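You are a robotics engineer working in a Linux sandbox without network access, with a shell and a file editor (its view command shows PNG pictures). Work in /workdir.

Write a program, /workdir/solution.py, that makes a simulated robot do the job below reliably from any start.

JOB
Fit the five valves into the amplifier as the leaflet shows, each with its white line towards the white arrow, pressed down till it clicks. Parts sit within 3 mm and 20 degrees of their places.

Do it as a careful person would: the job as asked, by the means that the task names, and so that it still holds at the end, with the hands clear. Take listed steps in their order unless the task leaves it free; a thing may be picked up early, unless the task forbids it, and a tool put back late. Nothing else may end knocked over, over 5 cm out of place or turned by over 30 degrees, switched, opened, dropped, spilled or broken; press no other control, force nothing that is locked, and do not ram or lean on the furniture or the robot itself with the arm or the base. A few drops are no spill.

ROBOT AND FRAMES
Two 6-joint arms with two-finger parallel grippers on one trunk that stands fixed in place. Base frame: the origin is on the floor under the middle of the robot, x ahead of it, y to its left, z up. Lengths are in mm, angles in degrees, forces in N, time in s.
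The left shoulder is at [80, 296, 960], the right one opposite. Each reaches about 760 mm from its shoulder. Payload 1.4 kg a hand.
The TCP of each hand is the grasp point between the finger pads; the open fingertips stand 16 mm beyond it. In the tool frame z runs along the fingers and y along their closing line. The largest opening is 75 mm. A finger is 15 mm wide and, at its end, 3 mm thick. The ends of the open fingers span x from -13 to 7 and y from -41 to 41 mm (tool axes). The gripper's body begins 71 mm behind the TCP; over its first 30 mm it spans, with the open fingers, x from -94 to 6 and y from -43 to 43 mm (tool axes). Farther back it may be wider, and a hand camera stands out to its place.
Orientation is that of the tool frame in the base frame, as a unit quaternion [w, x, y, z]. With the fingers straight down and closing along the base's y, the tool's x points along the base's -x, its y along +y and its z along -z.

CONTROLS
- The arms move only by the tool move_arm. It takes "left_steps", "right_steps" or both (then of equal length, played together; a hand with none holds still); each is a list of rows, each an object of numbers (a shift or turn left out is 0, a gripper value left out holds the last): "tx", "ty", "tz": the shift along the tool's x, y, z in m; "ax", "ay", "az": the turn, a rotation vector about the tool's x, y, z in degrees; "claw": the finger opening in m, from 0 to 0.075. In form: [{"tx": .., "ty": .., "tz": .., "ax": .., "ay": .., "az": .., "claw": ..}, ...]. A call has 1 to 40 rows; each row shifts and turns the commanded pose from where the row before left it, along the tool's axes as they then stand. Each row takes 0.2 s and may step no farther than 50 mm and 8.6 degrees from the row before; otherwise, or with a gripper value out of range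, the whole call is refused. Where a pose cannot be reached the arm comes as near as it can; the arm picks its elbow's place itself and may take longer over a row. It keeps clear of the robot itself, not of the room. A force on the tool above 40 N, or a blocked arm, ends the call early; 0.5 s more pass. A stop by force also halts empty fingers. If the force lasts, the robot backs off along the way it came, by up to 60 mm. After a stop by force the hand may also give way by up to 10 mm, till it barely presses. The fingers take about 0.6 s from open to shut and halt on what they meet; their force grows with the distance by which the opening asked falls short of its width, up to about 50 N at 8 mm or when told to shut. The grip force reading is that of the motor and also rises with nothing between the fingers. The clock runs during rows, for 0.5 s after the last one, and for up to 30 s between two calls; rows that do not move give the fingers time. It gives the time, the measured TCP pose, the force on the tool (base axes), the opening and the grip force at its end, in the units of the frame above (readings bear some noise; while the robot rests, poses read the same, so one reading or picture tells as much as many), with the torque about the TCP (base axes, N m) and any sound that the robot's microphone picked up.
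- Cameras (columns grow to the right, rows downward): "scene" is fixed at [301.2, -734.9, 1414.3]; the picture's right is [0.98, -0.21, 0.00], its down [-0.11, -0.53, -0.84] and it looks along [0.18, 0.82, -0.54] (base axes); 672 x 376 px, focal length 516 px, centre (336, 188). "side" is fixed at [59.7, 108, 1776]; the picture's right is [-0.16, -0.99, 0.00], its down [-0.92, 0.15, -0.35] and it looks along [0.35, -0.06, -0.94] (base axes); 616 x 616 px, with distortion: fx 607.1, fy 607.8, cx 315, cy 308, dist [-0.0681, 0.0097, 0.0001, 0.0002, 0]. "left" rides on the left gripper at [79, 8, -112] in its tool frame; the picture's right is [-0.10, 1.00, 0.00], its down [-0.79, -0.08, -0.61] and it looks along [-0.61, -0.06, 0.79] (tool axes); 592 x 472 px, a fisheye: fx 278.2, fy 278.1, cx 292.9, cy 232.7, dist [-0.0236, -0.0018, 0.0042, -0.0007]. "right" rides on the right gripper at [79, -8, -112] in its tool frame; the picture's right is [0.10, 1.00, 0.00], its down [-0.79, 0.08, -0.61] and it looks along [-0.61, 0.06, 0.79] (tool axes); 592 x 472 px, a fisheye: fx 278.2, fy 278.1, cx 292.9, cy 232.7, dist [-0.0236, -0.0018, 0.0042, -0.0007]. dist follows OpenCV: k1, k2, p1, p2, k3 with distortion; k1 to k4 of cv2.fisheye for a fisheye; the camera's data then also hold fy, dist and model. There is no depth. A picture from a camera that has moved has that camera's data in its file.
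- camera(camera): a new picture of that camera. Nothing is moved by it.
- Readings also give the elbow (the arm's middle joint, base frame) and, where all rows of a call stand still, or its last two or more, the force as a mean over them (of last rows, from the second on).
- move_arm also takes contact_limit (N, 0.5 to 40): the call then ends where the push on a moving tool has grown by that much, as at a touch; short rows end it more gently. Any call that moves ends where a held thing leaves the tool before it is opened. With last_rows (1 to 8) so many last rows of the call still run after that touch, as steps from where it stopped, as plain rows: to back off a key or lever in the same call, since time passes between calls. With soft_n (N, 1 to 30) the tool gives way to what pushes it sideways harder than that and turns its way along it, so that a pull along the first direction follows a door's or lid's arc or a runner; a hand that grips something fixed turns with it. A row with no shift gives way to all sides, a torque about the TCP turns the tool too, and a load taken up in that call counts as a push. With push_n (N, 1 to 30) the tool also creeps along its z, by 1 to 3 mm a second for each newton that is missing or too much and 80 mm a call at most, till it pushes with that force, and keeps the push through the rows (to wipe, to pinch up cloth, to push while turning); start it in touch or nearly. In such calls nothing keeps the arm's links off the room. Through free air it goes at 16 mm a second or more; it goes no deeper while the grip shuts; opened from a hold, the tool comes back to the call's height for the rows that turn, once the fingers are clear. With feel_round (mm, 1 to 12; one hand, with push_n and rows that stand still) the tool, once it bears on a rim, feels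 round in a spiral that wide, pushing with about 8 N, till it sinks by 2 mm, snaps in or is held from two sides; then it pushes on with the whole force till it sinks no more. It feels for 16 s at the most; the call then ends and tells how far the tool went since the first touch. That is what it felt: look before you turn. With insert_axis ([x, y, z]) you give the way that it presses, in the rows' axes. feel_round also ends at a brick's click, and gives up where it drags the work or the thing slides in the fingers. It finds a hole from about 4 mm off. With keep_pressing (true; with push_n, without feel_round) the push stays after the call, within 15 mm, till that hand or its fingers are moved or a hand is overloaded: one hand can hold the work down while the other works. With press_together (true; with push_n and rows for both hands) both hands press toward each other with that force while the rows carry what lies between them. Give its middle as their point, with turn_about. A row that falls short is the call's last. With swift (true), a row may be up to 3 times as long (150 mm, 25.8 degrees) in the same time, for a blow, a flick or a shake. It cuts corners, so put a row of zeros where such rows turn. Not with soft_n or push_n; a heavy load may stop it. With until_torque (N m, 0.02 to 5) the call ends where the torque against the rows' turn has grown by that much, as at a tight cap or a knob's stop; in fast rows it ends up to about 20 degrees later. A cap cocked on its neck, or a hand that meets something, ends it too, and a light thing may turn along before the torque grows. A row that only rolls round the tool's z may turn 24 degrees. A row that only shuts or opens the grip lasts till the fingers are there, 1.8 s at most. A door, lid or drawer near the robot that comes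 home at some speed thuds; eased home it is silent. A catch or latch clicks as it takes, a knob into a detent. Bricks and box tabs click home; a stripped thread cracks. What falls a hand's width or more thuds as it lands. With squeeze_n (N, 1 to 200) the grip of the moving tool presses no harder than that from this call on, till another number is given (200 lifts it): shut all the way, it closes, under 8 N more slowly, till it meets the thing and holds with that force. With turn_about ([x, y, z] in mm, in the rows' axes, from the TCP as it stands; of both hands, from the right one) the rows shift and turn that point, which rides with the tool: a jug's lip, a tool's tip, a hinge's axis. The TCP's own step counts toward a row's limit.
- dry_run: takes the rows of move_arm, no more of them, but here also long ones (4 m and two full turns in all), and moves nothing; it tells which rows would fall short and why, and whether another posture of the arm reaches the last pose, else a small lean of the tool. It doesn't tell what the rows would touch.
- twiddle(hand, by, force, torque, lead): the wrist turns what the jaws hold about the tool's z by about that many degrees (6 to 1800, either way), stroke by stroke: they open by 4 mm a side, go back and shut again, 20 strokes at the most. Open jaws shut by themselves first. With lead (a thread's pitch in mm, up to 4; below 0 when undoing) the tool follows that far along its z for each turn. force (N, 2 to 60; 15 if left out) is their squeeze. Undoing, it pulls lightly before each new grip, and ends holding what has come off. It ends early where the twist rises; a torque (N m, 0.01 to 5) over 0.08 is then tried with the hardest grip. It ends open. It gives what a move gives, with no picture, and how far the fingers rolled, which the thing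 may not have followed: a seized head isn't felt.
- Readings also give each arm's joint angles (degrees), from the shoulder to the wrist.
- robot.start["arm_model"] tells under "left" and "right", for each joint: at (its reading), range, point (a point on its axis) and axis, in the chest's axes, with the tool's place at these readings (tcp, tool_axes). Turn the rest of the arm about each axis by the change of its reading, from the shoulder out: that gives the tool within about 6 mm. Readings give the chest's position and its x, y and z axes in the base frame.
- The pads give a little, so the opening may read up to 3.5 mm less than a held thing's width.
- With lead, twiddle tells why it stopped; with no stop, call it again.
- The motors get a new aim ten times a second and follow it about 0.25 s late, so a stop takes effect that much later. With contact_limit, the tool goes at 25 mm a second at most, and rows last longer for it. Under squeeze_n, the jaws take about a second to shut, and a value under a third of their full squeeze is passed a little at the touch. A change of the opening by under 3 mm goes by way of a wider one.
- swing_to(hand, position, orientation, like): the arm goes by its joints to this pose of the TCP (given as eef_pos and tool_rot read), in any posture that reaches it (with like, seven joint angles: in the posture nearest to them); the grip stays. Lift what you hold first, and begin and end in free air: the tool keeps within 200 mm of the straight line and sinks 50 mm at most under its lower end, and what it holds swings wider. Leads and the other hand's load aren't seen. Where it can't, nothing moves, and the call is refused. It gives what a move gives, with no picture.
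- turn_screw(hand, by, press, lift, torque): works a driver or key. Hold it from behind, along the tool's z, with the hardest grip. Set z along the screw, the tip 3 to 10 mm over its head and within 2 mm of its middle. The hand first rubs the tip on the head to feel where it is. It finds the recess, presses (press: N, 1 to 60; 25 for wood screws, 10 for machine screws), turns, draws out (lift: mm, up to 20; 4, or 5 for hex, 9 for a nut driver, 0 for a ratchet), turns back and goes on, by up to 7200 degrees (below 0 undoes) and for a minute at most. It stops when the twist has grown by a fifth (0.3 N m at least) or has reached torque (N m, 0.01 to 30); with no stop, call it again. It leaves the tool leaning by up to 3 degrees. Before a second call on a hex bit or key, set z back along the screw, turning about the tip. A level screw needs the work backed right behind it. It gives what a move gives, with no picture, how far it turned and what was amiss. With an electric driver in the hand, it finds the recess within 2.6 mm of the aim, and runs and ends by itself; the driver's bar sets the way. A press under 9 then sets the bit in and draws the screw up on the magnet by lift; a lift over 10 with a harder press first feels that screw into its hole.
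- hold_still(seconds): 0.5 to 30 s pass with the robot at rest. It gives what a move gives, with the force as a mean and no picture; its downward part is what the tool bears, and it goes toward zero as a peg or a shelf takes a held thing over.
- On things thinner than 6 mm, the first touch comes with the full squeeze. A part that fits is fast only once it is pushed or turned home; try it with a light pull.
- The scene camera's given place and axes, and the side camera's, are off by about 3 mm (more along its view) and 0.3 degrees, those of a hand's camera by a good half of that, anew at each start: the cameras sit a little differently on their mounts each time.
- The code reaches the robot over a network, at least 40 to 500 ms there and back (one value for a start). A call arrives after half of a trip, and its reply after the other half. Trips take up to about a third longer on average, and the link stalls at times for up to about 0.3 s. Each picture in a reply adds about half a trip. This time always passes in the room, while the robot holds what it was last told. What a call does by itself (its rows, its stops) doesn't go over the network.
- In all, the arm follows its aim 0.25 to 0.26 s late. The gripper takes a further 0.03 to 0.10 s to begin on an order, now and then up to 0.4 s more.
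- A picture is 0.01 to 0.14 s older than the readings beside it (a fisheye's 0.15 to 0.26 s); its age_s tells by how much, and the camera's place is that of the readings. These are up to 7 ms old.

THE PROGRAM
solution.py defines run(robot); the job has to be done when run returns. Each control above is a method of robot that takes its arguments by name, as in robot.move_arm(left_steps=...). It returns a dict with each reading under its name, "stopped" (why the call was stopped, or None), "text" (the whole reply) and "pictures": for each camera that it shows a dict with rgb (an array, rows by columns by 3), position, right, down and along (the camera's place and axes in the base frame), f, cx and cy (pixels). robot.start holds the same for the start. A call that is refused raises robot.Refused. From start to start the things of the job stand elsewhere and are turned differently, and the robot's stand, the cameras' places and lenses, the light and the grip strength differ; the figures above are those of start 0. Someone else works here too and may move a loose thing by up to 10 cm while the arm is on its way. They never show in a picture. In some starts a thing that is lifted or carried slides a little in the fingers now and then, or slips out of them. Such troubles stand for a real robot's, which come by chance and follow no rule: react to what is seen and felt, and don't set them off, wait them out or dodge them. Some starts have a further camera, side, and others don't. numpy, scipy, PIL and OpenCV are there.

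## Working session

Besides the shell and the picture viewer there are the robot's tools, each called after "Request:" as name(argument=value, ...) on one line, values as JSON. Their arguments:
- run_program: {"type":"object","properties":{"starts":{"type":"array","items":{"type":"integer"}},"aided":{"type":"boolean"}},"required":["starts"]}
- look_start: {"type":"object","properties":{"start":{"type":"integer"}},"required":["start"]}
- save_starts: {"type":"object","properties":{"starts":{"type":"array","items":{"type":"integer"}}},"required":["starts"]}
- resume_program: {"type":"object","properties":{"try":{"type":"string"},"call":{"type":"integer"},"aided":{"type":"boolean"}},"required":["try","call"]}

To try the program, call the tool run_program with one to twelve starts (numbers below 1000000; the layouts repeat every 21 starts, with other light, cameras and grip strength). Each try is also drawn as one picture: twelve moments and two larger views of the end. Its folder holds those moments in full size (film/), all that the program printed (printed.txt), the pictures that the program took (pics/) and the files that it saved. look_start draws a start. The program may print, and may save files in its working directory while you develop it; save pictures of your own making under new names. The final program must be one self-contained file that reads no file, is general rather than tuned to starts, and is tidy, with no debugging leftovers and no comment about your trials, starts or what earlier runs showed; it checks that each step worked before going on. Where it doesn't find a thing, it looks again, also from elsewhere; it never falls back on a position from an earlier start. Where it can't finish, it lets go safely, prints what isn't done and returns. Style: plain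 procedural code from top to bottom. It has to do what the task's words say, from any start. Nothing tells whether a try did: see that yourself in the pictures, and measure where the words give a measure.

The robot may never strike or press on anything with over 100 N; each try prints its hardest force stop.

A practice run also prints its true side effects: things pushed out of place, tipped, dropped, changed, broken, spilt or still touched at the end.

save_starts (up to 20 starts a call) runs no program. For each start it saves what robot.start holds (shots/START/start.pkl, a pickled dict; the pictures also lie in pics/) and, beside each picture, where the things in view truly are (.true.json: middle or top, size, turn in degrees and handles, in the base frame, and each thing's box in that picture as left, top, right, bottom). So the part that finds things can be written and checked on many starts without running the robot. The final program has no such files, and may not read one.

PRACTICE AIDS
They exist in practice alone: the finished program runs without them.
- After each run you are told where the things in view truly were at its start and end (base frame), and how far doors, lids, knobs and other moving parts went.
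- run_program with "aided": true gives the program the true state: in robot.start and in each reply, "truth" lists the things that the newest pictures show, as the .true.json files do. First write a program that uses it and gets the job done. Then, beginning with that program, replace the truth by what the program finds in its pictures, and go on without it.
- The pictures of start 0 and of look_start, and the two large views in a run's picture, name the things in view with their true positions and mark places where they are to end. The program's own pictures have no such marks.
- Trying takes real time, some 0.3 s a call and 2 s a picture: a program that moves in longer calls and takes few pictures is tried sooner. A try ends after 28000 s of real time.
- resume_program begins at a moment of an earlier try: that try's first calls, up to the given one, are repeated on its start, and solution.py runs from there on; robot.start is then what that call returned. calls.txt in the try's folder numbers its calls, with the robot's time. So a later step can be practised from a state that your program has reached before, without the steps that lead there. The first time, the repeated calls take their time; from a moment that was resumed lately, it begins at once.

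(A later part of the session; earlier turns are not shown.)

```bash
cd /workdir; cat src/c_picture.py src/d_valve.py
```

```text
# ---------------------------------------------------------------- pictures

def project(cam, points):
    d = (points - cam["p"]) @ cam["R"]
    r = np.hypot(d[..., 0], d[..., 1]) + 1e-9
    t = np.arctan2(r, d[..., 2])
    k, t2 = cam["k"], np.minimum(t * t, 2.0)
    scale = t * (1 + t2 * (k[0] + t2 * (k[1] + t2 * (k[2] + t2 * k[3])))) / r
    return d[..., :2] * scale[..., None] * cam["f"] + cam["c"]


def sample(image, uv):
    """The image's values at pixel positions (rows of them); zero outside."""
    uv = uv.astype(np.float32)
    return np.concatenate([cv2.remap(image, uv[i:i + 30000], None, cv2.INTER_LINEAR)
                           for i in range(0, len(uv), 30000)])


def blur(image, sigma):
    return cv2.GaussianBlur(image, (0, 0), sigma)


def slopes(image):
    return np.dstack([cv2.Scharr(image, cv2.CV_32F, 1, 0), cv2.Scharr(image, cv2.CV_32F, 0, 1)]) / 32


def moved(cam, shift, turn, about):
    Q = spin(turn)
    return dict(cam, p=Q @ (cam["p"] - about) + about + shift, R=Q @ cam["R"])


def finger_points(opening, side, steps):
    """Points along the four edges of a finger, in the tool frame."""
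    return np.array([(x, side * (opening / 2 + y), 16 - 64 * s) for s in np.linspace(0, 1, steps)
                     for x in (7 - 3 * s, -13 - 52 * s) for y in (0, 3 + 27 * s)])


def hand_parts(opening):
    """The corners of the two fingers, the gripper's body and its camera, in the tool frame."""
    body = [(x, y, z) for x in (-94, 6) for y in np.linspace(-75, 75, 7) for z in (-71, -110)]
    camera = [(x, y, z) for x in (0, 100) for y in (-28, 28) for z in (-100, -140)]
    return [finger_points(opening, 1, 5), finger_points(opening, -1, 5), np.array(body), np.array(camera)]


def hide(cam, parts):
    """Leave out of a picture what lies within the hulls of these sets of points."""
    free = np.ones(cam["free"].shape, np.uint8)
    for part in parts:
        cv2.fillConvexPoly(free, cv2.convexHull(project(cam, part).astype(np.int32)), 0)
    cam["free"] = cam["free"] * cv2.erode(free, np.ones((3, 3)), borderValue=0)
    cam["clear"] = cv2.erode(cam["free"], np.ones((7, 7)))


def develop(picture, tcp, rot, opening):
    """A camera record with the maps that the models are fitted to."""
    u, _, v = np.linalg.svd(np.array([picture["right"], picture["down"], picture["along"]], float).T)
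    cam = dict(p=np.array(picture["position"], float), R=u @ v, k=picture["dist"], tcp=tcp,
               f=np.array([picture["f"], picture["fy"]]), c=np.array([picture["cx"], picture["cy"]]))
    rgb = blur(picture["rgb"].astype(np.float32), 0.6)
    cam["free"] = cv2.circle(np.zeros(rgb.shape[:2], np.float32), [int(x) for x in cam["c"]], 291, 1, -1)
    hide(cam, [part @ rot.T + tcp for part in hand_parts(opening)[:3]])
    cam["grey"] = rgb.mean(2)
    cam["light"] = np.log(cam["grey"] + 12)
    cam["warmth"] = blur((rgb[..., 0] - rgb[..., 2]) / (rgb[..., 0] + rgb[..., 2] + 10), 0.5)
    cam["warmth"] -= np.median(cam["warmth"][(cam["free"] == 0) & (cam["grey"] > 20)])  # the hand itself is neutral grey
    # Edge strength by direction, as a doubled angle, so that an edge counts whichever side is brighter.
    level = ((cam["grey"] + 12) / blur(cam["grey"] + 12, 2.0))[..., None]
    g = np.stack([slopes(cam["light"]) * level, 3.5 * slopes(cam["warmth"]) * level ** 2])
    energy = (g ** 2).sum((0, 3))
    field = np.dstack([(g[..., 0] ** 2 - g[..., 1] ** 2).sum(0), 2 * (g[..., 0] * g[..., 1]).sum(0)])
    cam["edges"] = field * (cam["free"] / (energy * 0.5 + blur(energy, 2.0) + 0.03 ** 2))[..., None]
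    return cam


def from_above(cam, image, low, high, z, step):
    """The image laid on a level plane: rows along x, columns along y."""
    x, y = np.meshgrid(np.arange(low[0], high[0], step), np.arange(low[1], high[1], step), indexing="ij")
    return sample(image, project(cam, np.dstack([x, y, np.full(x.shape, z)])))


# ---------------------------------------------------------------- the amplifier

def on_amp(amp, local):
    """Base-frame points from points given by the row of sockets (x back, y along it, z as in the base)."""
    return np.asarray(local, float) @ rz(amp["yaw"]).T + (*amp["xy"], 0)


def socket_top(amp, index):
    return on_amp(amp, (0, SOCKET_Y[index], RING[ORDER[index]][0]))


def amp_edges(amp, eye):
    """Rows of (point, direction along the edge, direction to its brighter side) seen from the eye."""
    def arc(centre, radius, angles, sign):
        return np.hstack([centre + radius * heading(angles), heading(angles + 90), sign * heading(angles)])

    def segment(a, b, n, bright):
        a, b = np.array(a), np.array(b)
        along = np.linspace(0.2, 0.8, n)[:, None] * (b - a)
        return np.hstack([a + along, np.tile([*unit(b - a), *bright], (n, 1))])

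    eye = (eye - (*amp["xy"], 0)) @ rz(amp["yaw"])
    rows = [segment((-38.5, -195, 809.5), (-38.5, 195, 809.5), 24, (0, 0, -1))]
    for i, y in enumerate(SOCKET_Y):
        top, outer, bore = RING[ORDER[i]]
        facing = bearing(eye - (0, y, 0))
        rows.append(arc((0, y, CHASSIS), outer, facing + np.arange(-75, 76, 15), -1))
        if i >= amp["filled"]:
            rows.append(arc((0, y, top), outer, facing + np.arange(0, 360, 15), -1))
            rows.append(arc((0, y, top), bore, facing + np.arange(0, 360, 20), 1))
        tip, left, right = (-18.4, y, CHASSIS), (-34.3, y + 5.3, CHASSIS), (-34.3, y - 5.3, CHASSIS)
        rows += [segment(tip, left, 5, (0, -1, 0)), segment(tip, right, 5, (0, 1, 0)),
                 segment(left, right, 3, (1, 0, 0))]
    rows, turn = np.vstack(rows), rz(amp["yaw"]).T
    return on_amp(amp, rows[:, :3]), rows[:, 3:6] @ turn, rows[:, 6:] @ turn


def edge_normals(cam, points, along, bright):
    uv = project(cam, points)
    normal = unit(project(cam, points + 0.1 * along) - uv)[:, ::-1] * (-1, 1)
    return uv, normal * np.sign(((project(cam, points + 0.1 * bright) - uv) * normal).sum(1))[:, None]


def register(cam, amp, valves, reach):
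    """The camera, moved to where the amplifier's edges say it is, and the share of them that fit."""
    model = amp_edges(amp, cam["p"])
    uv, normal = edge_normals(cam, *model)
    seen = sample(cam["free"], uv[None])[0] > 0.99
    for valve in valves:
        seen &= ~covers(cam["p"], valve, model[0], 0)
    if seen.sum() < 60:
        return cam, 0.0
    model, uv, normal = [m[seen] for m in model], uv[seen], normal[seen]
    g = slopes(cam["light"])
    g = blur(g / (np.linalg.norm(g, axis=2, keepdims=True) + 0.04), 1.2) * cam["free"][..., None]
    shifts, middle, best = np.mgrid[-reach:reach:1.5, -reach:reach:1.5].reshape(2, -1).T, uv.mean(0), -np.inf
    for roll in np.arange(-1, 1.1, 0.25 if reach > 20 else 1) * reach / 10:
        for size in 1 + np.arange(-1, 1.1, 0.5 if reach > 20 else 1) * reach / 800:
            posed = middle + size * (uv - middle) @ rz(roll)[:2, :2]
            match = np.einsum("spk,pk->s", sample(g, posed[::2] + shifts[:, None]), normal[::2])
            if match.max() > best:
                best, target = match.max(), posed + shifts[match.argmax()]
    weight, x = np.ones(len(uv)), np.zeros(6)

    def misfit(x):
        off = project(moved(cam, x[:3], x[3:], cam["tcp"]), model[0]) - target
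        return np.r_[(off * normal).sum(1) * weight, x[:3] / 12, x[3:] / 3]

    x = least_squares(misfit, x).x
    for search in (4, 3, 2, 1.5, 1.5):
        uv, normal = edge_normals(moved(cam, x[:3], x[3:], cam["tcp"]), *model)
        steps = np.arange(-search - 1.5, search + 1.51, 0.25)
        profile = sample(cam["grey"], uv[:, None] + steps[:, None] * normal[:, None])
        rise, steps = profile[:, 4:] - profile[:, :-4], steps[2:-2]
        peak = (rise * np.exp(-0.5 * (steps / (search + 0.5)) ** 2)).argmax(1)
        height = rise[np.arange(len(uv)), peak]
        top = (np.maximum(rise - 0.6 * height[:, None], 0) + 1e-9) * (np.abs(steps - steps[peak, None]) <= 1.25)
        target, weight = uv + normal * (top @ steps / top.sum(1))[:, None], height > 4
        x = least_squares(misfit, x, loss="cauchy", f_scale=0.2 + 0.2 * search, max_nfev=12).x
    fitted = dict(moved(cam, x[:3], x[3:], cam["tcp"]), tcp=cam["tcp"] + x[:3], share=seen.mean())
    return fitted, np.mean(weight & (np.abs(misfit(x)[:-6]) < 0.6))


def spot_amp(cam):
    """Search a picture for the row of five white rings."""
    low, best = np.array([350.0, -450.0]), (-1, None)
    plan = from_above(cam, cam["light"], low, (850, 300), 821, 2)
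    plan = np.minimum(cv2.morphologyEx(plan, cv2.MORPH_TOPHAT, np.ones((7, 7))), 0.5)
    plan *= from_above(cam, cam["free"], low, (850, 300), 821, 2)
    for yaw in range(-40, 41, 4):
        for size in (0.88, 0.92, 0.96, 1, 1.04, 1.08, 1.12):
            pattern = np.zeros((141, 141), np.float32)
            for y, kind in zip(SOCKET_Y, ORDER):
                centre = [int(round(v)) for v in 70 + size * y / 2 * heading(yaw + 90)[1::-1]]
                for radius, value in ((RING[kind][1] + 8, -0.4), (RING[kind][1], 1.2), (RING[kind][2] - 1, -1)):
                    cv2.circle(pattern, centre, int(round(size * radius / 2)), value, -1)
            match = cv2.filter2D(plan, -1, pattern / np.abs(pattern).sum())
            if match.max() > best[0]:
                xy = low + 2 * np.array(np.unravel_index(match.argmax(), match.shape))
                best = (match.max(), dict(xy=xy, yaw=float(yaw)))
    return best[1]



# ---------------------------------------------------------------- valves in pictures

def outline_samples(kind, spacing):
    """Rows of (height, radius, slope of the radius) along a valve's outlines, and of (height, radius, angle)
    along the near halves of its rims."""
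    sides, rims = [], []
    for line in SHAPE[kind]["outlines"]:
        for (z0, r0), (z1, r1) in zip(line, line[1:]):
            n = max(1, round(np.hypot(z1 - z0, r1 - r0) / spacing))
            sides += [(z0 + s * (z1 - z0), r0 + s * (r1 - r0), (r1 - r0) / (z1 - z0)) for s in (np.arange(n) + 0.5) / n]
    for z, r in SHAPE[kind]["rims"]:
        rims += [(z, r, a) for a in np.linspace(-1.3, 1.3, round(3.5 * r / spacing))]
    return np.array(sides), np.array(rims)


def body_edges(cam, kind, feet, axes, spacing):
    """Points on a valve's edges, the edges' directions there and whether they show, for many poses at once."""
    sides, rims = outline_samples(kind, spacing)
    height = ((cam["p"] - feet) * axes).sum(1, keepdims=True)
    level = cam["p"] - feet - height * axes
    towards, feet, axes = unit(level)[:, None], feet[:, None], axes[:, None]
    cosine = (sides[:, 1] + sides[:, 2] * (height - sides[:, 0])) / np.linalg.norm(level, axis=1, keepdims=True)
    edge = np.arccos(np.clip(cosine, -1, 1))
    angle = np.hstack([edge, -edge, np.tile(rims[:, 2], (len(feet), 1))])[..., None]
    z, r, slope = np.vstack([sides, sides, rims]).T[..., None]
    out = np.cos(angle) * towards + np.sin(angle) * np.cross(axes, towards)
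    points, n = feet + z * axes + r * out, 2 * len(sides)
    along = np.hstack([np.cross(out - slope * axes, points - cam["p"])[:, :n], np.cross(axes, out[:, n:])])
    return points, unit(along), np.hstack([np.abs(cosine) < 1] * 2 + [np.ones((len(feet), len(rims)))])


def line_edges(kind, feet, axes, lines):
    """The same for the sides and ends of the white line."""
    low, high, radius, half = SHAPE[kind]["line"]
    rows = [(z, y, 1) for z in np.linspace(low + 1.5, high - 1.5, 10) for y in (-half, half)]
    rows += [(z, y, 0) for z in ((low, low) if kind == "small" else (low, high)) for y in (-half / 2, 0, half / 2)]
    z, y, upright = np.array(rows).T[..., None]
    axes, across = axes[:, None], np.cross(axes, lines)[:, None]
    points = (feet + radius * lines)[:, None] + z * axes + y * across
    return points, upright * axes + (1 - upright) * across, np.ones(points.shape[:2])


def edge_match(cam, field, points, along):
    """Where points lie in the picture, and how well it shows edges of the given directions there."""
    uv = project(cam, points)
    e, (x, y) = sample(field, uv), np.moveaxis(unit(project(cam, points + 0.1 * along) - uv), -1, 0)
    return uv, e[..., 0] * (y * y - x * x) - e[..., 1] * 2 * x * y


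def view_axes(cam, point):
    """The directions across and up the picture at a point, and that of the ray to it."""
    ray = unit(point - cam["p"])
    across = unit(np.cross(ray, UP))
    return np.array([across, np.cross(across, ray), ray])


def facing(cam, foot, axis, line):
    """The cosine of the angle round a valve from its line to the camera."""
    return line @ unit(np.cross(np.cross(axis, cam["p"] - foot), axis))


def fit_valve(cams, kind, foot, axis, spread, lean, line=None, effort=1.0):
    """The foot, axis and line near a guess that fit the pictures best, and how well. spread (mm) and lean
    (degrees) hold, as three rows each, the directions in which the guess may be off, and by how much."""
    random, centre = np.random.default_rng(0), 0.6 * SHAPE[kind]["height"]
    mean, scatter = np.zeros(7), np.eye(7)
    lined = [line is not None and facing(cam, foot, axis, line) > 0.5 for cam in cams]
    for count, softness in [(1500, 1.6), (400, 1.2), (300, 0.8)] + [(200, 0.6)] * 2 + [(150, 0.5)] * 7:
        x = mean + random.standard_normal((int(effort * count), 7)) @ scatter
        axes = unit(axis + np.cross(np.radians(x[:, 3:6] @ lean), axis))
        feet, score = foot + centre * (axis - axes) + x[:, :3] @ spread, 0
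        if any(lined):
            lines = unit(np.cross(np.cross(axes, line + 0.1 * x[:, 6:] * np.cross(axis, line)), axes))
        for cam, line_shows in zip(cams, lined):
            edges = [body_edges(cam, kind, feet, axes, 2.5)] + ([line_edges(kind, feet, axes, lines)] if line_shows else [])
            points, along, shown = map(np.hstack, zip(*edges))
            uv, match = edge_match(cam, blur(cam["edges"], softness), points, along)
            clear = sample(cam["clear"], uv.mean(0)[None])
            score = score + (match * shown * clear).sum(1) / max(clear.sum(), 0.5 * clear.size) / len(cams)
        best = np.argsort(0.002 * (x ** 2).sum(1) - score)[:20]
        mean = x[best[:8]].mean(0)
        scatter = np.linalg.cholesky(1.3 * np.cov(x[best].T) + 0.15 * scatter.T @ scatter).T
    best = best[:8]
    return feet[best].mean(0), unit(axes[best].mean(0)), unit(lines[best].mean(0)) if any(lined) else line, score[best[0]]


def line_evidence(cam, kind, foot, axis):
    """Directions all round a valve, and how much the picture speaks for the white line running along each."""
    low, high, radius, half = SHAPE[kind]["line"]
    lines, evidence = heading(np.arange(0, 360, 2)) @ align(UP, axis).T, 0
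    side = [(z, radius) for z in np.linspace(low + 2, high - 2, 8)]
    for path, weight in ((np.array(side), 1), (np.array(SHAPE[kind]["stripe"]), 0.5)):
        (z, r), (dz, dr) = path.T[..., None], unit(np.gradient(path, axis=0)).T[..., None]
        points, normals = foot + z * axis + r * lines[:, None], dz * lines[:, None] - dr * axis
        aside = (half + 1.6) * np.cross(axis, lines)[:, None]
        left, centre, right = [sample(cam["light"], project(cam, points + s * aside)) for s in (-1, 0, 1)]
        shown = np.clip(((normals * unit(cam["p"] - points)).sum(2) - 0.25) / 0.3, 0, 1) * sample(cam["clear"], project(cam, points))
        contrast = np.clip(centre - 0.7 * np.maximum(left, right) - 0.3 * np.minimum(left, right), -0.1, 0.6)
        evidence = evidence + weight * (shown * (contrast - 0.08)).mean(1)
    return lines, np.mean([np.roll(evidence, i) for i in range(-2, 3)], 0)


def wrong_colour(cam, valve):
    """By how much the base and the grey plates of a supposed valve are off their colours."""
    kind, foot, axis, excess = valve["kind"], valve["foot"], valve["axis"], 0
    for heights, (low, high) in (((15, 28), SHAPE[kind]["tint"]), ((38, SHAPE[kind]["height"] - 8), (-0.13, 0.14))):
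        centres = foot + np.linspace(*heights, 8)[:, None, None] * axis
        points = centres + 0.7 * SHAPE[kind]["radius"] * heading(np.arange(0, 360, 45)) @ align(UP, axis).T
        near_side = ((points - centres) * (cam["p"] - foot)).sum(2) > 0
        warmth = np.median(sample(cam["warmth"], project(cam, points))[near_side])
        excess += max(0, low - warmth, warmth - high)
    return excess


def resting_feet(kind, places, axis):
    """The feet of valves that stand or lie with their middles over places."""
    floor, half = floor_at(places), SHAPE[kind]["height"] / 2
    level = np.where(floor == RACK_TOP, RACK_SEAT, floor) + half if axis[2] > 0.7 else floor + SHAPE[kind]["lying"][0]
    return np.c_[places, level] - half * axis


def lying_axes(kind, directions):
    return unit(heading(np.array(directions)) + np.tan(np.radians(SHAPE[kind]["lying"][1])) * UP)


def rough_scores(cam, kind, feet, axis):
    points, along, shown = body_edges(cam, kind, feet, np.tile(axis, (len(feet), 1)), 6)
    return (edge_match(cam, blur(cam["edges"], 1.6), points, along)[1] * shown).mean(1)


def fit_resting(cam, kind, foot, axis, depth, effort=1.0):
    """Fit a valve that stands or lies still, within a few millimetres across the ray and depth along it."""
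    spread = view_axes(cam, foot + axis * SHAPE[kind]["height"] / 2) * [[2.5], [2.5], [depth]]
    lean = np.diag((0.7, 0.7, 0 if axis[2] > 0.7 else 4))
    foot, axis, _, score = fit_valve([cam], kind, foot, axis, spread, lean, None, effort)
    return dict(kind=kind, foot=foot, axis=axis, score=score)


def spot_valves(cam, kind, places):
    """The likeliest poses, standing or lying, of a kind of valve at any of the places."""
    greyness, found = (blur(cam["warmth"], 12) - blur(cam["warmth"], 2.5) + 1) * cam["clear"], []
    for axes, budget in ((UP[None], 3000), (lying_axes(kind, range(0, 360, 10)), 600)):
        middles = resting_feet(kind, places, axes[0]) + axes[0] * SHAPE[kind]["height"] / 2
        chosen = places[np.argsort(-sample(greyness, project(cam, middles)[:, None])[:, 0])[:budget]]
        scores = np.array([rough_scores(cam, kind, resting_feet(kind, chosen, axis), axis) for axis in axes])
        for _ in range(3 if len(axes) == 1 else 4):
            way, i = np.unravel_index(scores.argmax(), scores.shape)
            valve = fit_resting(cam, kind, resting_feet(kind, chosen[i:i + 1], axes[way])[0], axes[way], 4, effort=0.35)
            found.append(dict(valve, eye=cam["p"], score=valve["score"] - 0.8 * wrong_colour(cam, valve)))
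            scores[np.ix_(axes @ axes[way] > 0, np.linalg.norm(chosen - chosen[i], axis=1) < 20)] = -1
    return [valve for valve in found if valve["score"] > 0.3]


def covers(eye, valve, points, border=5):
    """Whether points lie within a valve's outline, and a border round it, as seen from the eye."""
    shape = SHAPE[valve["kind"]]
    centres = valve["foot"] + np.linspace(14, shape["height"] - 10, 12)[:, None] * valve["axis"] - eye
    return np.linalg.norm(np.cross(centres, unit(points - eye)[..., None, :]), axis=-1).min(-1) < shape["radius"] + border


def agreed_valves(sightings, known):
    """Add to the known valves those on which the sightings from several places agree best."""
    def support(a):
        alike = [b for b in sightings if b["kind"] == a["kind"] and a["axis"] @ b["axis"] > 0.9
                 and np.linalg.norm(middle(a) - middle(b)) < 22]
        votes = sum(b["score"] - (0.28 if standing(a) else 0.32) for b in alike) + 0.1 * a["score"]
        return votes * (0.7 if a["kind"] == "small" else 1)

    valves = list(known)
    while True:
        sightings = [s for s in sightings if sum(v["kind"] == s["kind"] for v in valves) < ORDER.count(s["kind"])
                     and not any(covers(s["eye"], v, middle(s)) or np.linalg.norm(middle(v) - middle(s)) < 28 for v in valves)]
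        best = max(sightings, key=support, default=None)
        if best is None or support(best) < 0.13:
            return valves
        valves.append(dict(kind=best["kind"], foot=best["foot"], axis=best["axis"], line=None, hints=0, sure=False, seated=False))


def spot_rack(cams):
    """Search pictures for the rack: a board of light wood."""
    low, high = np.array([200.0, -450.0]), (850, 650)
    plans = np.array([[from_above(cam, image, low, high, RACK_TOP, 4) for image in
                       (cam["clear"], cam["light"] + 3 * np.minimum(cam["warmth"], 0.23))] for cam in cams])
    plan = (plans[:, 0] * plans[:, 1]).sum(0) / (plans[:, 0].sum(0) + 1e-6)
    plan = np.where(plans[:, 0].sum(0) > 0.5, plan, np.median(plan[plan > 0])).astype(np.float32)
    (x, y), best = np.mgrid[-140:141:4, -140:141:4], (0.2, None)
    for yaw in range(-90, 90, 2):
        c, s, _ = heading(yaw)
        out = np.maximum(np.abs(c * x + s * y) - 75, np.abs(c * y - s * x) - 95)
        inner, outer = (out < 0) & (out > -25), (out > 0) & (out < 20)
        match = cv2.filter2D(plan, -1, inner / inner.sum() - outer / outer.sum())
        if match.max() > best[0]:
            best = (match.max(), dict(xy=low + 4 * np.array(np.unravel_index(match.argmax(), match.shape)), yaw=yaw))
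    return best[1]
```

```bash
cd /workdir; ls runs | tail -12; cat ins.py; python3 ins.py $(ls runs | grep ^025)
```

```text
023_start1
023_start3
024_start1
024_start3
025_start170
025_start171
025_start172
025_start173
025_start174
025_start179
025_start183
025_start186
import re,sys
for d in sys.argv[1:]:
    L=open(f'/workdir/runs/{d}/log.txt').read().splitlines()
    cur=None
    for i,l in enumerate(L):
        t=float(l[:6]) if re.match(r'\s*\d+\.\d',l) else 0
        if re.search(r' insert (left|right)',l): cur=dict(t0=t,h=l.split()[-2][0],idx=l.split()[-1],loads=0,lands=0,presses=0,click=None,stops=0,n=i+1,last='',pre='',f=0,b=0)
        if not cur: continue
        if ' load ' in l or 'LOAD' in l: cur['loads']+=1;cur['last']=l
        if ' land ' in l and '->' not in l: cur['lands']+=1
        if 'press_home' in l and '->' not in l: cur['presses']+=1;cur['pre']=cur['last'];cur['nl']=cur['loads']
        if 'STOP' in l: cur['stops']+=1
        if 'HEARD' in l and cur['click'] is None: cur['click']=-1
        m=re.search(r'press (\d+) bend (\d+)',l)
        if m and cur['click']==-1: cur['click']=m.groups()
        if 'insert ->' in l or (' advance' in l) or 'fill_socket' in l or 'END' in l:
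            p=re.sub(r'\s+',' ',cur['pre']);m=re.search(r'load (\[.*?\]) ax (\[.*?\]) ln (\S+) (\[.*?\]).*(err.*)',p)
            print(d[-3:],'V%d'%(int(cur['idx'])+1),cur['h'],'L%d'%cur['n'],'%3ds'%(t-cur['t0']),'looks',cur.get('nl'),'lands',cur['lands'],'click',cur['click'],'stops',cur['stops'],'FAIL' if 'False' in l else '',*(m.groups() if m else ()))
            cur=None
170 V1 l L37  61s looks 5 lands 1 click ('11', '14') stops 0  [-0.1 0.5 -0.5] [-1.2 -0.6] 0 [0.36, 0.32] err [ 0.6 0.2 -0.5] tilt 1 z 819 dyaw -1
170 V2 l L93  70s looks 7 lands 1 click ('7', '9') stops 0  [0.3 0.3 0.5] [ 2. -0.4] 3 [0.28, 0.28] err [-1.5 0. 0.5] tilt 5 z 819 dyaw 3
170 V3 l L148  71s looks 5 lands 1 click ('24', '0') stops 1  [-0.3 0.1 -2.4] [ 1. -1.2] -8 [0.52, 0.52] err [ 0.7 0.2 -0.8] tilt 1 z 822 dyaw 0
170 V4 r L240  65s looks 4 lands 1 click ('13', '15') stops 0  [ 0.4 0.6 -2.6] [-0.7 -0.4] 1 [0.5, 0.5] err [ 2.2 0.4 -1.9] tilt 2 z 822 dyaw 0
170 V5 r L358  84s looks 4 lands 1 click ('13', '15') stops 0  [-0.6 -0.1 -3.4] [0.4 0.4] -0 [0.48, 0.48] err [ 2.1 0.3 -2.2] tilt 2 z 822 dyaw 0
171 V1 l L73  46s looks 6 lands 2 click ('3', '6') stops 1  [-2.3 1. -5.2] [ 4.9 -1.3] -0 [0.38, 0.38] err [ 1.4 0.3 -1.3] tilt 1 z 816 dyaw 4
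171 V2 r L159 225s looks 49 lands 2 click ('9', '13') stops 0  [1.6 0.3 0.5] [0.5 0.6] 4 [0.43, 0.43] err [ 1.2 0.6 -0.5] tilt 2 z 821 dyaw -1
171 V3 r L363  49s looks 4 lands 1 click ('24', '0') stops 1  [-0.6 -0.5 0.1] [ 0. -0.3] -5 [0.49, 0.49] err [ 0.7 0.2 -1.2] tilt 2 z 824 dyaw 0
171 V4 r L565  81s looks 11 lands 2 click ('24', '0') stops 1  [ 0.6 0.1 -2.7] [-0.6 -0.1] -1 [0.49, 0.49] err [ 1.5 0.1 -1. ] tilt 2 z 822 dyaw -1
171 V5 r L686  59s looks 3 lands 1 click ('24', '0') stops 1  [-1. -0.6 -0.5] [0.4 0.3] -0 [0.46, 0.46] err [ 0.7 -0.3 -1.3] tilt 1 z 825 dyaw 0
172 V1 r L43  63s looks 8 lands 1 click ('9', '10') stops 0  [ 0.5 -0.2 0.6] [-1.6 0.1] 1 [0.25, 0.25] err [ 0. -0.1 -0.4] tilt 0 z 821 dyaw -1
172 V2 r L135  46s looks 4 lands 1 click ('9', '10') stops 0  [0.9 0.3 0.3] [-2.4 -0.9] -0 [0.44, 0.44] err [ 1.1 -0.2 -0.7] tilt 2 z 820 dyaw 0
172 V3 r L208  52s looks 4 lands 1 click ('11', '12') stops 0  [ 0.3 -1.9 -1. ] [-0.6 0.1] -2 [0.51, 0.51] err [ 1.1 0.2 -1.3] tilt 2 z 824 dyaw -2
172 V4 r L327  58s looks 4 lands 1 click ('24', '24') stops 0  [ 1.2 0.4 -0. ] [-1.3 -0.5] 1 [0.46, 0.46] err [ 1.5 0. -1.3] tilt 2 z 824 dyaw 0
173 V1 r L70  58s looks 5 lands 1 click ('9', '10') stops 0  [-0.4 -0.1 -0.1] [-0.2 0.1] -1 [0.33, 0.33] err [ 0.8 -0. -0.1] tilt 1 z 820 dyaw -2
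173 V2 r L146  65s looks 6 lands 1 click ('9', '10') stops 0  [ 1. 0.3 -0.2] [ 0.7 -0.4] -1 [0.38, 0.38] err [ 0.7 0.1 -0.2] tilt 2 z 820 dyaw -1
173 V3 r L203  55s looks 3 lands 1 click ('11', '12') stops 0  [-0.7 0.4 -0.7] [-1.4 0.1] -2 [0.51, 0.51] err [ 0.5 0.5 -1. ] tilt 2 z 824 dyaw -2
173 V4 r L279  64s looks 4 lands 1 click ('13', '14') stops 0  [ 0.2 -0.3 -0.8] [ 0. -1.3] 1 [0.48, 0.48] err [ 2.5 -0.3 -1.1] tilt 2 z 824 dyaw 0
173 V5 r L420  98s looks 6 lands 1 click ('13', '14') stops 0  [-1.9 0.6 -2.2] [ 0.5 -0.2] 1 [0.45, 0.45] err [ 1.9 0.5 -1. ] tilt 1 z 823 dyaw 2
174 V1 l L38  54s looks 6 lands 1 click ('13', '14') stops 0  [-0.1 0.3 0. ] [-0.2 -0.3] -1 [0.36, 0.36] err [0.1 0.1 0. ] tilt 0 z 820 dyaw 0
174 V2 l L96 149s looks 26 lands 3 click ('9', '11') stops 0  [ 1.5 0.4 -0.5] [ 0.1 -0.6] -7 [0.29, 0.29] err [ 1.9 1.1 -0.5] tilt 1 z 820 dyaw 4
174 V3 l L222  47s looks 3 lands 1 click ('24', '0') stops 1  [ 1. -0.5 -1. ] [-0.8 -0.2] -8 [0.57, 0.57] err [ 0.7 0.3 -0.3] tilt 1 z 823 dyaw 0
174 V4 r L322  54s looks 4 lands 1 click ('24', '0') stops 1  [-1.6 -0.9 -1.3] [ 0.7 -0.2] 0 [0.53, 0.53] err [ 2.3 -0. -1.6] tilt 1 z 824 dyaw -1
174 V5 r L407  69s looks 4 lands 1 click ('13', '15') stops 0  [-1.5 0.6 -1.9] [ 0.5 -0.1] -0 [0.47, 0.47] err [ 1.2 0.5 -1.7] tilt 1 z 823 dyaw 0
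179 V1 r L48  48s looks 6 lands 1 click ('9', '12') stops 0  [ 0.4 0.4 -1.5] [-0. 0.3] -5 [0.35, 0.34] err [ 1.7 0.5 -0.5] tilt 2 z 819 dyaw -3
179 V2 r L376  41s looks 4 lands 1 click ('7', '10') stops 0  [ 0.9 0.4 -0.9] [-0. -0.3] -1 [0.43, 0.43] err [ 1.1 -0.7 0.1] tilt 1 z 819 dyaw -4
179 V3 r L445  51s looks 4 lands 1 click ('24', '0') stops 1  [ 1. 0.5 -2. ] [-0.6 -0.3] 0 [0.5, 0.5] err [ 1.8 0.2 -1.3] tilt 2 z 823 dyaw -1
179 V4 r L536  47s looks 3 lands 1 click ('24', '0') stops 1  [ 1. 0.1 -2.1] [-0.3 -0.7] 1 [0.5, 0.5] err [ 2.1 -0.4 -1.4] tilt 2 z 823 dyaw 0
179 V5 r L743  66s looks 3 lands 1 click ('24', '0') stops 1  [-0.2 0.2 -3. ] [-1. -0.4] -0 [0.49, 0.49] err [ 1.1 -0.2 -1.8] tilt 2 z 822 dyaw 1
183 V1 l L38  46s looks 4 lands 1 click ('9', '11') stops 0  [ 0.7 -0.2 -0.5] [-0.1 -0.3] -1 [0.26, 0.22] err [ 1. -0.4 -1.5] tilt 1 z 820 dyaw 4
183 V2 r L114 190s looks None lands 1 click None stops 0 FAIL
183 V2 r L280  52s looks 5 lands 1 click ('9', '10') stops 0  [-1.1 -0.6 -1.5] [-2. 0.2] -3 [0.24, 0.24] err [ 1.2 -0.5 -0.5] tilt 2 z 819 dyaw -2
183 V3 r L341  49s looks 3 lands 1 click ('11', '14') stops 0  [-0.2 -0.2 -1.2] [1.1 0.2] -0 [0.47, 0.47] err [ 1.9 -0.1 -0.5] tilt 0 z 824 dyaw 0
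183 V4 r L417  58s looks 4 lands 1 click ('15', '16') stops 0  [ 0.7 0.6 -2.1] [ 0.4 -0.5] 1 [0.5, 0.5] err [ 2.3 0.2 -1.4] tilt 1 z 823 dyaw -1
183 V5 r L478  74s looks 4 lands 1 click ('13', '12') stops 0  [ 0.4 -1.4 -2.5] [-0.9 -0.1] -1 [0.59, 0.59] err [ 1.9 0.5 -1.3] tilt 3 z 822 dyaw 1
186 V1 r L43 285s looks 27 lands 4 click None stops 0 FAIL [ 0.3 -0.3 -1.8] [-1.1 1.2] -5 [0.36, 0.37] err [ 1.1 -0.7 -0.8] tilt 3 z 818 dyaw -6
186 V1 r L306  60s looks 9 lands 1 click ('9', '14') stops 0  [-1.8 0.1 -0.4] [-0.8 0. ] 3 [0.37, 0.37] err [ 1.1 0.1 -0.4] tilt 0 z 820 dyaw -2
186 V2 r L442  46s looks 4 lands 1 click ('24', '0') stops 1  [ 0.8 0.2 -1.6] [-0.8 -0.9] -0 [0.45, 0.45] err [ 0.7 -0.2 -0.6] tilt 1 z 819 dyaw -1
186 V3 r L551  51s looks 4 lands 1 click ('24', '0') stops 1  [-0.4 -0.6 -1.4] [-0.6 0.2] 0 [0.54, 0.54] err [ 0.5 -0.4 -0.7] tilt 2 z 823 dyaw -1
186 V4 r L643  46s looks 3 lands 1 click ('24', '0') stops 1  [ 1.4 0.2 -1.6] [-0.8 -0.4] -0 [0.52, 0.52] err [ 1.1 -0.2 -0.9] tilt 3 z 823 dyaw -1
186 V5 r L840  76s looks 5 lands 1 click ('24', '0') stops 1  [-0.3 -0.2 -3.1] [0.4 0. ] 0 [0.47, 0.47] err [ 1.4 -0.2 -1.9] tilt 1 z 822 dyaw -1
```

```bash
cd /workdir; sed -n 105,232p runs/025_start183/log.txt | sed -E 's/ +/ /g' | grep -v ' pic ' | cut -c1-190
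```

```text
 320.4 see sm [ 347.1 -142.5 762.2] [1.1 0. ] [0.37] True err [ 3.5 -1.4 2.2] tilt 0 z 760 dyaw -3
 324.1 see sm [ 347.4 -142.2 762.1] [1.1 0.4] [0.39] True err [ 3.8 -0.9 2.1] tilt 0 z 760 dyaw -1
 327.7 see sm [ 347.8 -142.6 762.7] [1.2 0.5] [0.38] True err [ 4.2 -1.2 2.6] tilt 0 z 760 dyaw -1
 335.8 load [-168.8 -50.9 -22.5] ax [-0.1 -0.4] ln -23 [0.4, 0.42] g [21.9 0.8 40.6] w 19.8 err [ 3.4 -1. 2.5] tilt 1 z 794 dyaw 0
 335.8 plan_carry right ..
 335.8 plan_carry -> [0, '[-1. 0. 0.]']
 335.8 insert right 1
 350.0 land right [517.4 -92.1 820. ] [-1. -0. 0.]
 350.0 load [-1.7 1.5 23.9] ax [-0.4 0.1] ln 1 [0.27, 0.27] g [21.1 0.8 42.2] w 19.7 err [ 2.3 0.5 -1.1] tilt 1 z 845 dyaw 2
 356.7 load [15.2 -2.6 0.9] ax [-14.3 2.7] ln -2 [0.21, 0.28] g [ 9.5 0.7 57.2] w 19.7 err [ 11.5 -1.3 -10.1] tilt 0 z 830 dyaw 0
 360.8 load [13.9 -1. 2.2] ax [-13.9 1.9] ln 5 [0.22, 0.22] g [11.3 2.6 59.3] w 19.7 err [ 11.3 -0.1 -12.7] tilt 1 z 834 dyaw 7
 364.6 load [16. -1.8 2.6] ax [-19.2 2.7] ln 5 [0.2, 0.23] g [11.2 2.2 64.4] w 19.7 err [ 10.9 -0.5 -18. ] tilt 1 z 839 dyaw 7
 368.2 load [10.9 -1.3 12.4] ax [-11. 1.7] ln 5 [0.19, 0.23] g [13.1 2.4 57. ] w 19.7 err [ 10.8 -0.5 -11.2] tilt 1 z 843 dyaw 7
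 374.3 load [-12. 3. 16.5] ax [14. -2.3] ln -2 [0.19, 0.33] g [21.6 0.6 42.6] w 19.7 err [ 3.1 -0.1 -2.4] tilt 12 z 836 dyaw 4
 380.7 load [ 2.1 -2.6 10.4] ax [-1.3 0.1] ln 0 [0.24, 0.24] g [20.6 0.7 43.8] w 19.7 err [ 3.8 0.5 -2.6] tilt 3 z 832 dyaw 3
 385.8 load [-0.3 1.1 7.8] ax [-0.3 -0.5] ln -1 [0.25, 0.26] g [21.4 0.7 43.3] w 19.7 err [ 2.9 -0.1 -2.2] tilt 3 z 829 dyaw 2
 389.7 load [-7.4 0.4 5.4] ax [-6.4 1. ] ln -2 [0.22, 0.25] g [22.7 -0. 34.1] w 19.7 err [-5.2 0.9 5.2] tilt 2 z 820 dyaw 1
 395.4 load [-11.1 2.1 7.3] ax [-3.3 -0. ] ln 5 [0.21, 0.24] g [29.3 0.6 29.7] w 19.7 err [-14.4 2. 7.2] tilt 5 z 819 dyaw 6
 401.6 load [ 0.1 0.1 -0.6] ax [ 9.6 -0.8] ln -3 [0.32, 0.48] g [21.7 0.5 40.8] w 19.7 err [0.1 0.7 0. ] tilt 10 z 818 dyaw 2
 405.3 load [ 4.4 0.4 -1.2] ax [16.3 -2.7] ln -1 [0.28, 0.34] g [20.5 1.2 48.2] w 19.7 err [ 7.6 -1. -7.4] tilt 10 z 824 dyaw 4
 409.6 load [ 0.5 1.1 13.4] ax [17.2 -2.4] ln -2 [0.3, 0.31] g [23.4 0.4 41.1] w 19.7 err [ 3.2 -0.1 -1.9] tilt 10 z 833 dyaw 3
 416.2 load [ 2.9 -2.9 10.4] ax [-6.3 0.8] ln -0 [0.22, 0.22] g [21.1 0.8 43.2] w 19.7 err [ 3.1 0.5 -1.8] tilt 8 z 831 dyaw 3
 421.9 load [3.9 3.6 3.4] ax [ 0.6 -1. ] ln 2 [0.27, 0.27] g [19.4 1.2 47.4] w 19.7 err [ 7.5 0.1 -4.6] tilt 2 z 828 dyaw 4
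 427.0 load [-0.5 -0.5 2.3] ax [ 5. -0.5] ln 1 [0.26, 0.25] g [19.6 1.2 49.7] w 19.7 err [10.3 -0.7 -6.8] tilt 1 z 829 dyaw 3
 430.5 load [-7. 0.5 14.1] ax [ 2. -0.3] ln -0 [0.32, 0.32] g [22.5 0.7 41. ] w 19.7 err [ 1.3 0.3 -1. ] tilt 1 z 835 dyaw 2
 435.9 load [12.4 -4.3 -0. ] ax [-3. 0.4] ln 1 [0.22, 0.27] g [17.5 1.3 54. ] w 19.7 err [13.3 -1.1 -8. ] tilt 6 z 827 dyaw 4
 439.9 load [ 7.4 -3. 11. ] ax [-1.4 0.3] ln -1 [0.27, 0.27] g [20.7 0.6 47.2] w 19.7 err [ 8. -0.8 -5. ] tilt 6 z 835 dyaw 2
 444.9 load [-12.4 0.6 13.5] ax [ 6.2 -0.8] ln -2 [0.2, 0.27] g [28.6 -0.3 34.9] w 19.7 err [-2. 0.2 0.3] tilt 6 z 832 dyaw 1
 450.8 load [14.2 -3.2 1. ] ax [-5.8 1.4] ln 1 [0.2, 0.29] g [20.5 0.7 48.5] w 19.7 err [ 9.6 -0.5 -5.1] tilt 12 z 824 dyaw 3
 454.8 load [ 5.4 -2.8 10.4] ax [-6.3 1.1] ln 0 [0.2, 0.24] g [23.9 0.2 40.1] w 19.7 err [ 1.6 -0.2 -0.7] tilt 12 z 829 dyaw 2
 460.8 load [6.1 1.6 1.9] ax [-2.2 0.3] ln 1 [0.23, 0.26] g [19.8 0.7 47.7] w 19.7 err [ 7.3 -0.3 -5.2] tilt 5 z 826 dyaw 2
 465.0 load [12.1 1.5 3.6] ax [-6.9 0.4] ln 4 [0.25, 0.25] g [16.3 1.7 53.1] w 19.7 err [11. -0.3 -7.6] tilt 5 z 830 dyaw 5
 471.2 load [-9.4 1.7 14. ] ax [ 4.5 -0.9] ln -3 [0.34, 0.34] g [22.1 0.6 42.8] w 19.7 err [ 3.1 0.2 -2.1] tilt 2 z 835 dyaw 3
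 476.5 load [ 4.9 -3.7 1.9] ax [4. 0.4] ln 0 [0.26, 0.28] g [21.1 1. 48.1] w 19.7 err [ 9.2 -0.6 -6.2] tilt 3 z 827 dyaw 3
 480.6 load [ 2.7 -3.5 11.2] ax [1.6 0.3] ln -0 [0.26, 0.27] g [21.4 0.6 44.9] w 19.7 err [ 5.8 -0.3 -3.8] tilt 3 z 834 dyaw 3
 484.4 load [ 7.6 -2.2 0.7] ax [ 2. -0.9] ln -2 [0.21, 0.25] g [18.4 0.7 55.4] w 19.7 err [ 15.9 -1.6 -10.3] tilt 7 z 830 dyaw 2
 488.3 load [ 0. -1.2 12.6] ax [-0.5 -0.4] ln -0 [0.2, 0.28] g [21. 0.9 46.8] w 19.7 err [ 8.1 -0.4 -4.4] tilt 7 z 836 dyaw 3
 493.4 load [-5.9 -0.6 13.2] ax [-2.9 0.2] ln -2 [0.28, 0.28] g [23.9 -0.2 39.1] w 19.7 err [0. 0.5 0.1] tilt 7 z 832 dyaw 1
 498.6 load [6. 2.7 2.4] ax [-3.9 0.2] ln 0 [0.26, 0.26] g [20. 0.7 46.6] w 19.7 err [ 7.3 -0.2 -3.7] tilt 7 z 825 dyaw 3
 502.3 load [10. 2.4 3.8] ax [-2.9 0. ] ln 2 [0.24, 0.24] g [18.4 1.5 51.4] w 19.7 err [10.8 -0.6 -7.2] tilt 6 z 830 dyaw 5
 507.6 load [-7.4 1.9 14.2] ax [-2.5 0.4] ln -0 [0.22, 0.34] g [21.4 0.2 40.7] w 19.7 err [1.6 0.1 0.2] tilt 3 z 834 dyaw 3
 512.7 load [ 0.8 -0.8 2.9] ax [-0.6 0.7] ln -0 [0.25, 0.21] g [22. 0.2 43. ] w 19.7 err [ 2.8 0.5 -2.1] tilt 3 z 825 dyaw 3
 516.6 load [ 6.2 -0.2 -0.5] ax [-1.6 0.3] ln -1 [0.25, 0.24] g [19.8 0.6 46.3] w 19.7 err [ 5.8 -0.1 -3.5] tilt 3 z 823 dyaw 2
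 520.4 load [4.2 0.4 4.2] ax [ 4.7 -0.2] ln 1 [0.26, 0.26] g [22.7 0.5 46.5] w 19.7 err [ 6.8 0.2 -5.9] tilt 3 z 829 dyaw 4
 526.2 land -> False
 526.2 insert -> False
 526.2 advance -> False
 526.2 free_hand left
 528.0 free_hand right
 537.0 load [ 2.2 -1.1 36.3] ax [ 0. -0.8] ln -3 [0.38, 0.39] g [22.1 0.4 46.4] w 19.7 err [ 8.5 -0.5 -4.7] tilt 8 z 860 dyaw 1
 537.0 plan_carry right ..
```

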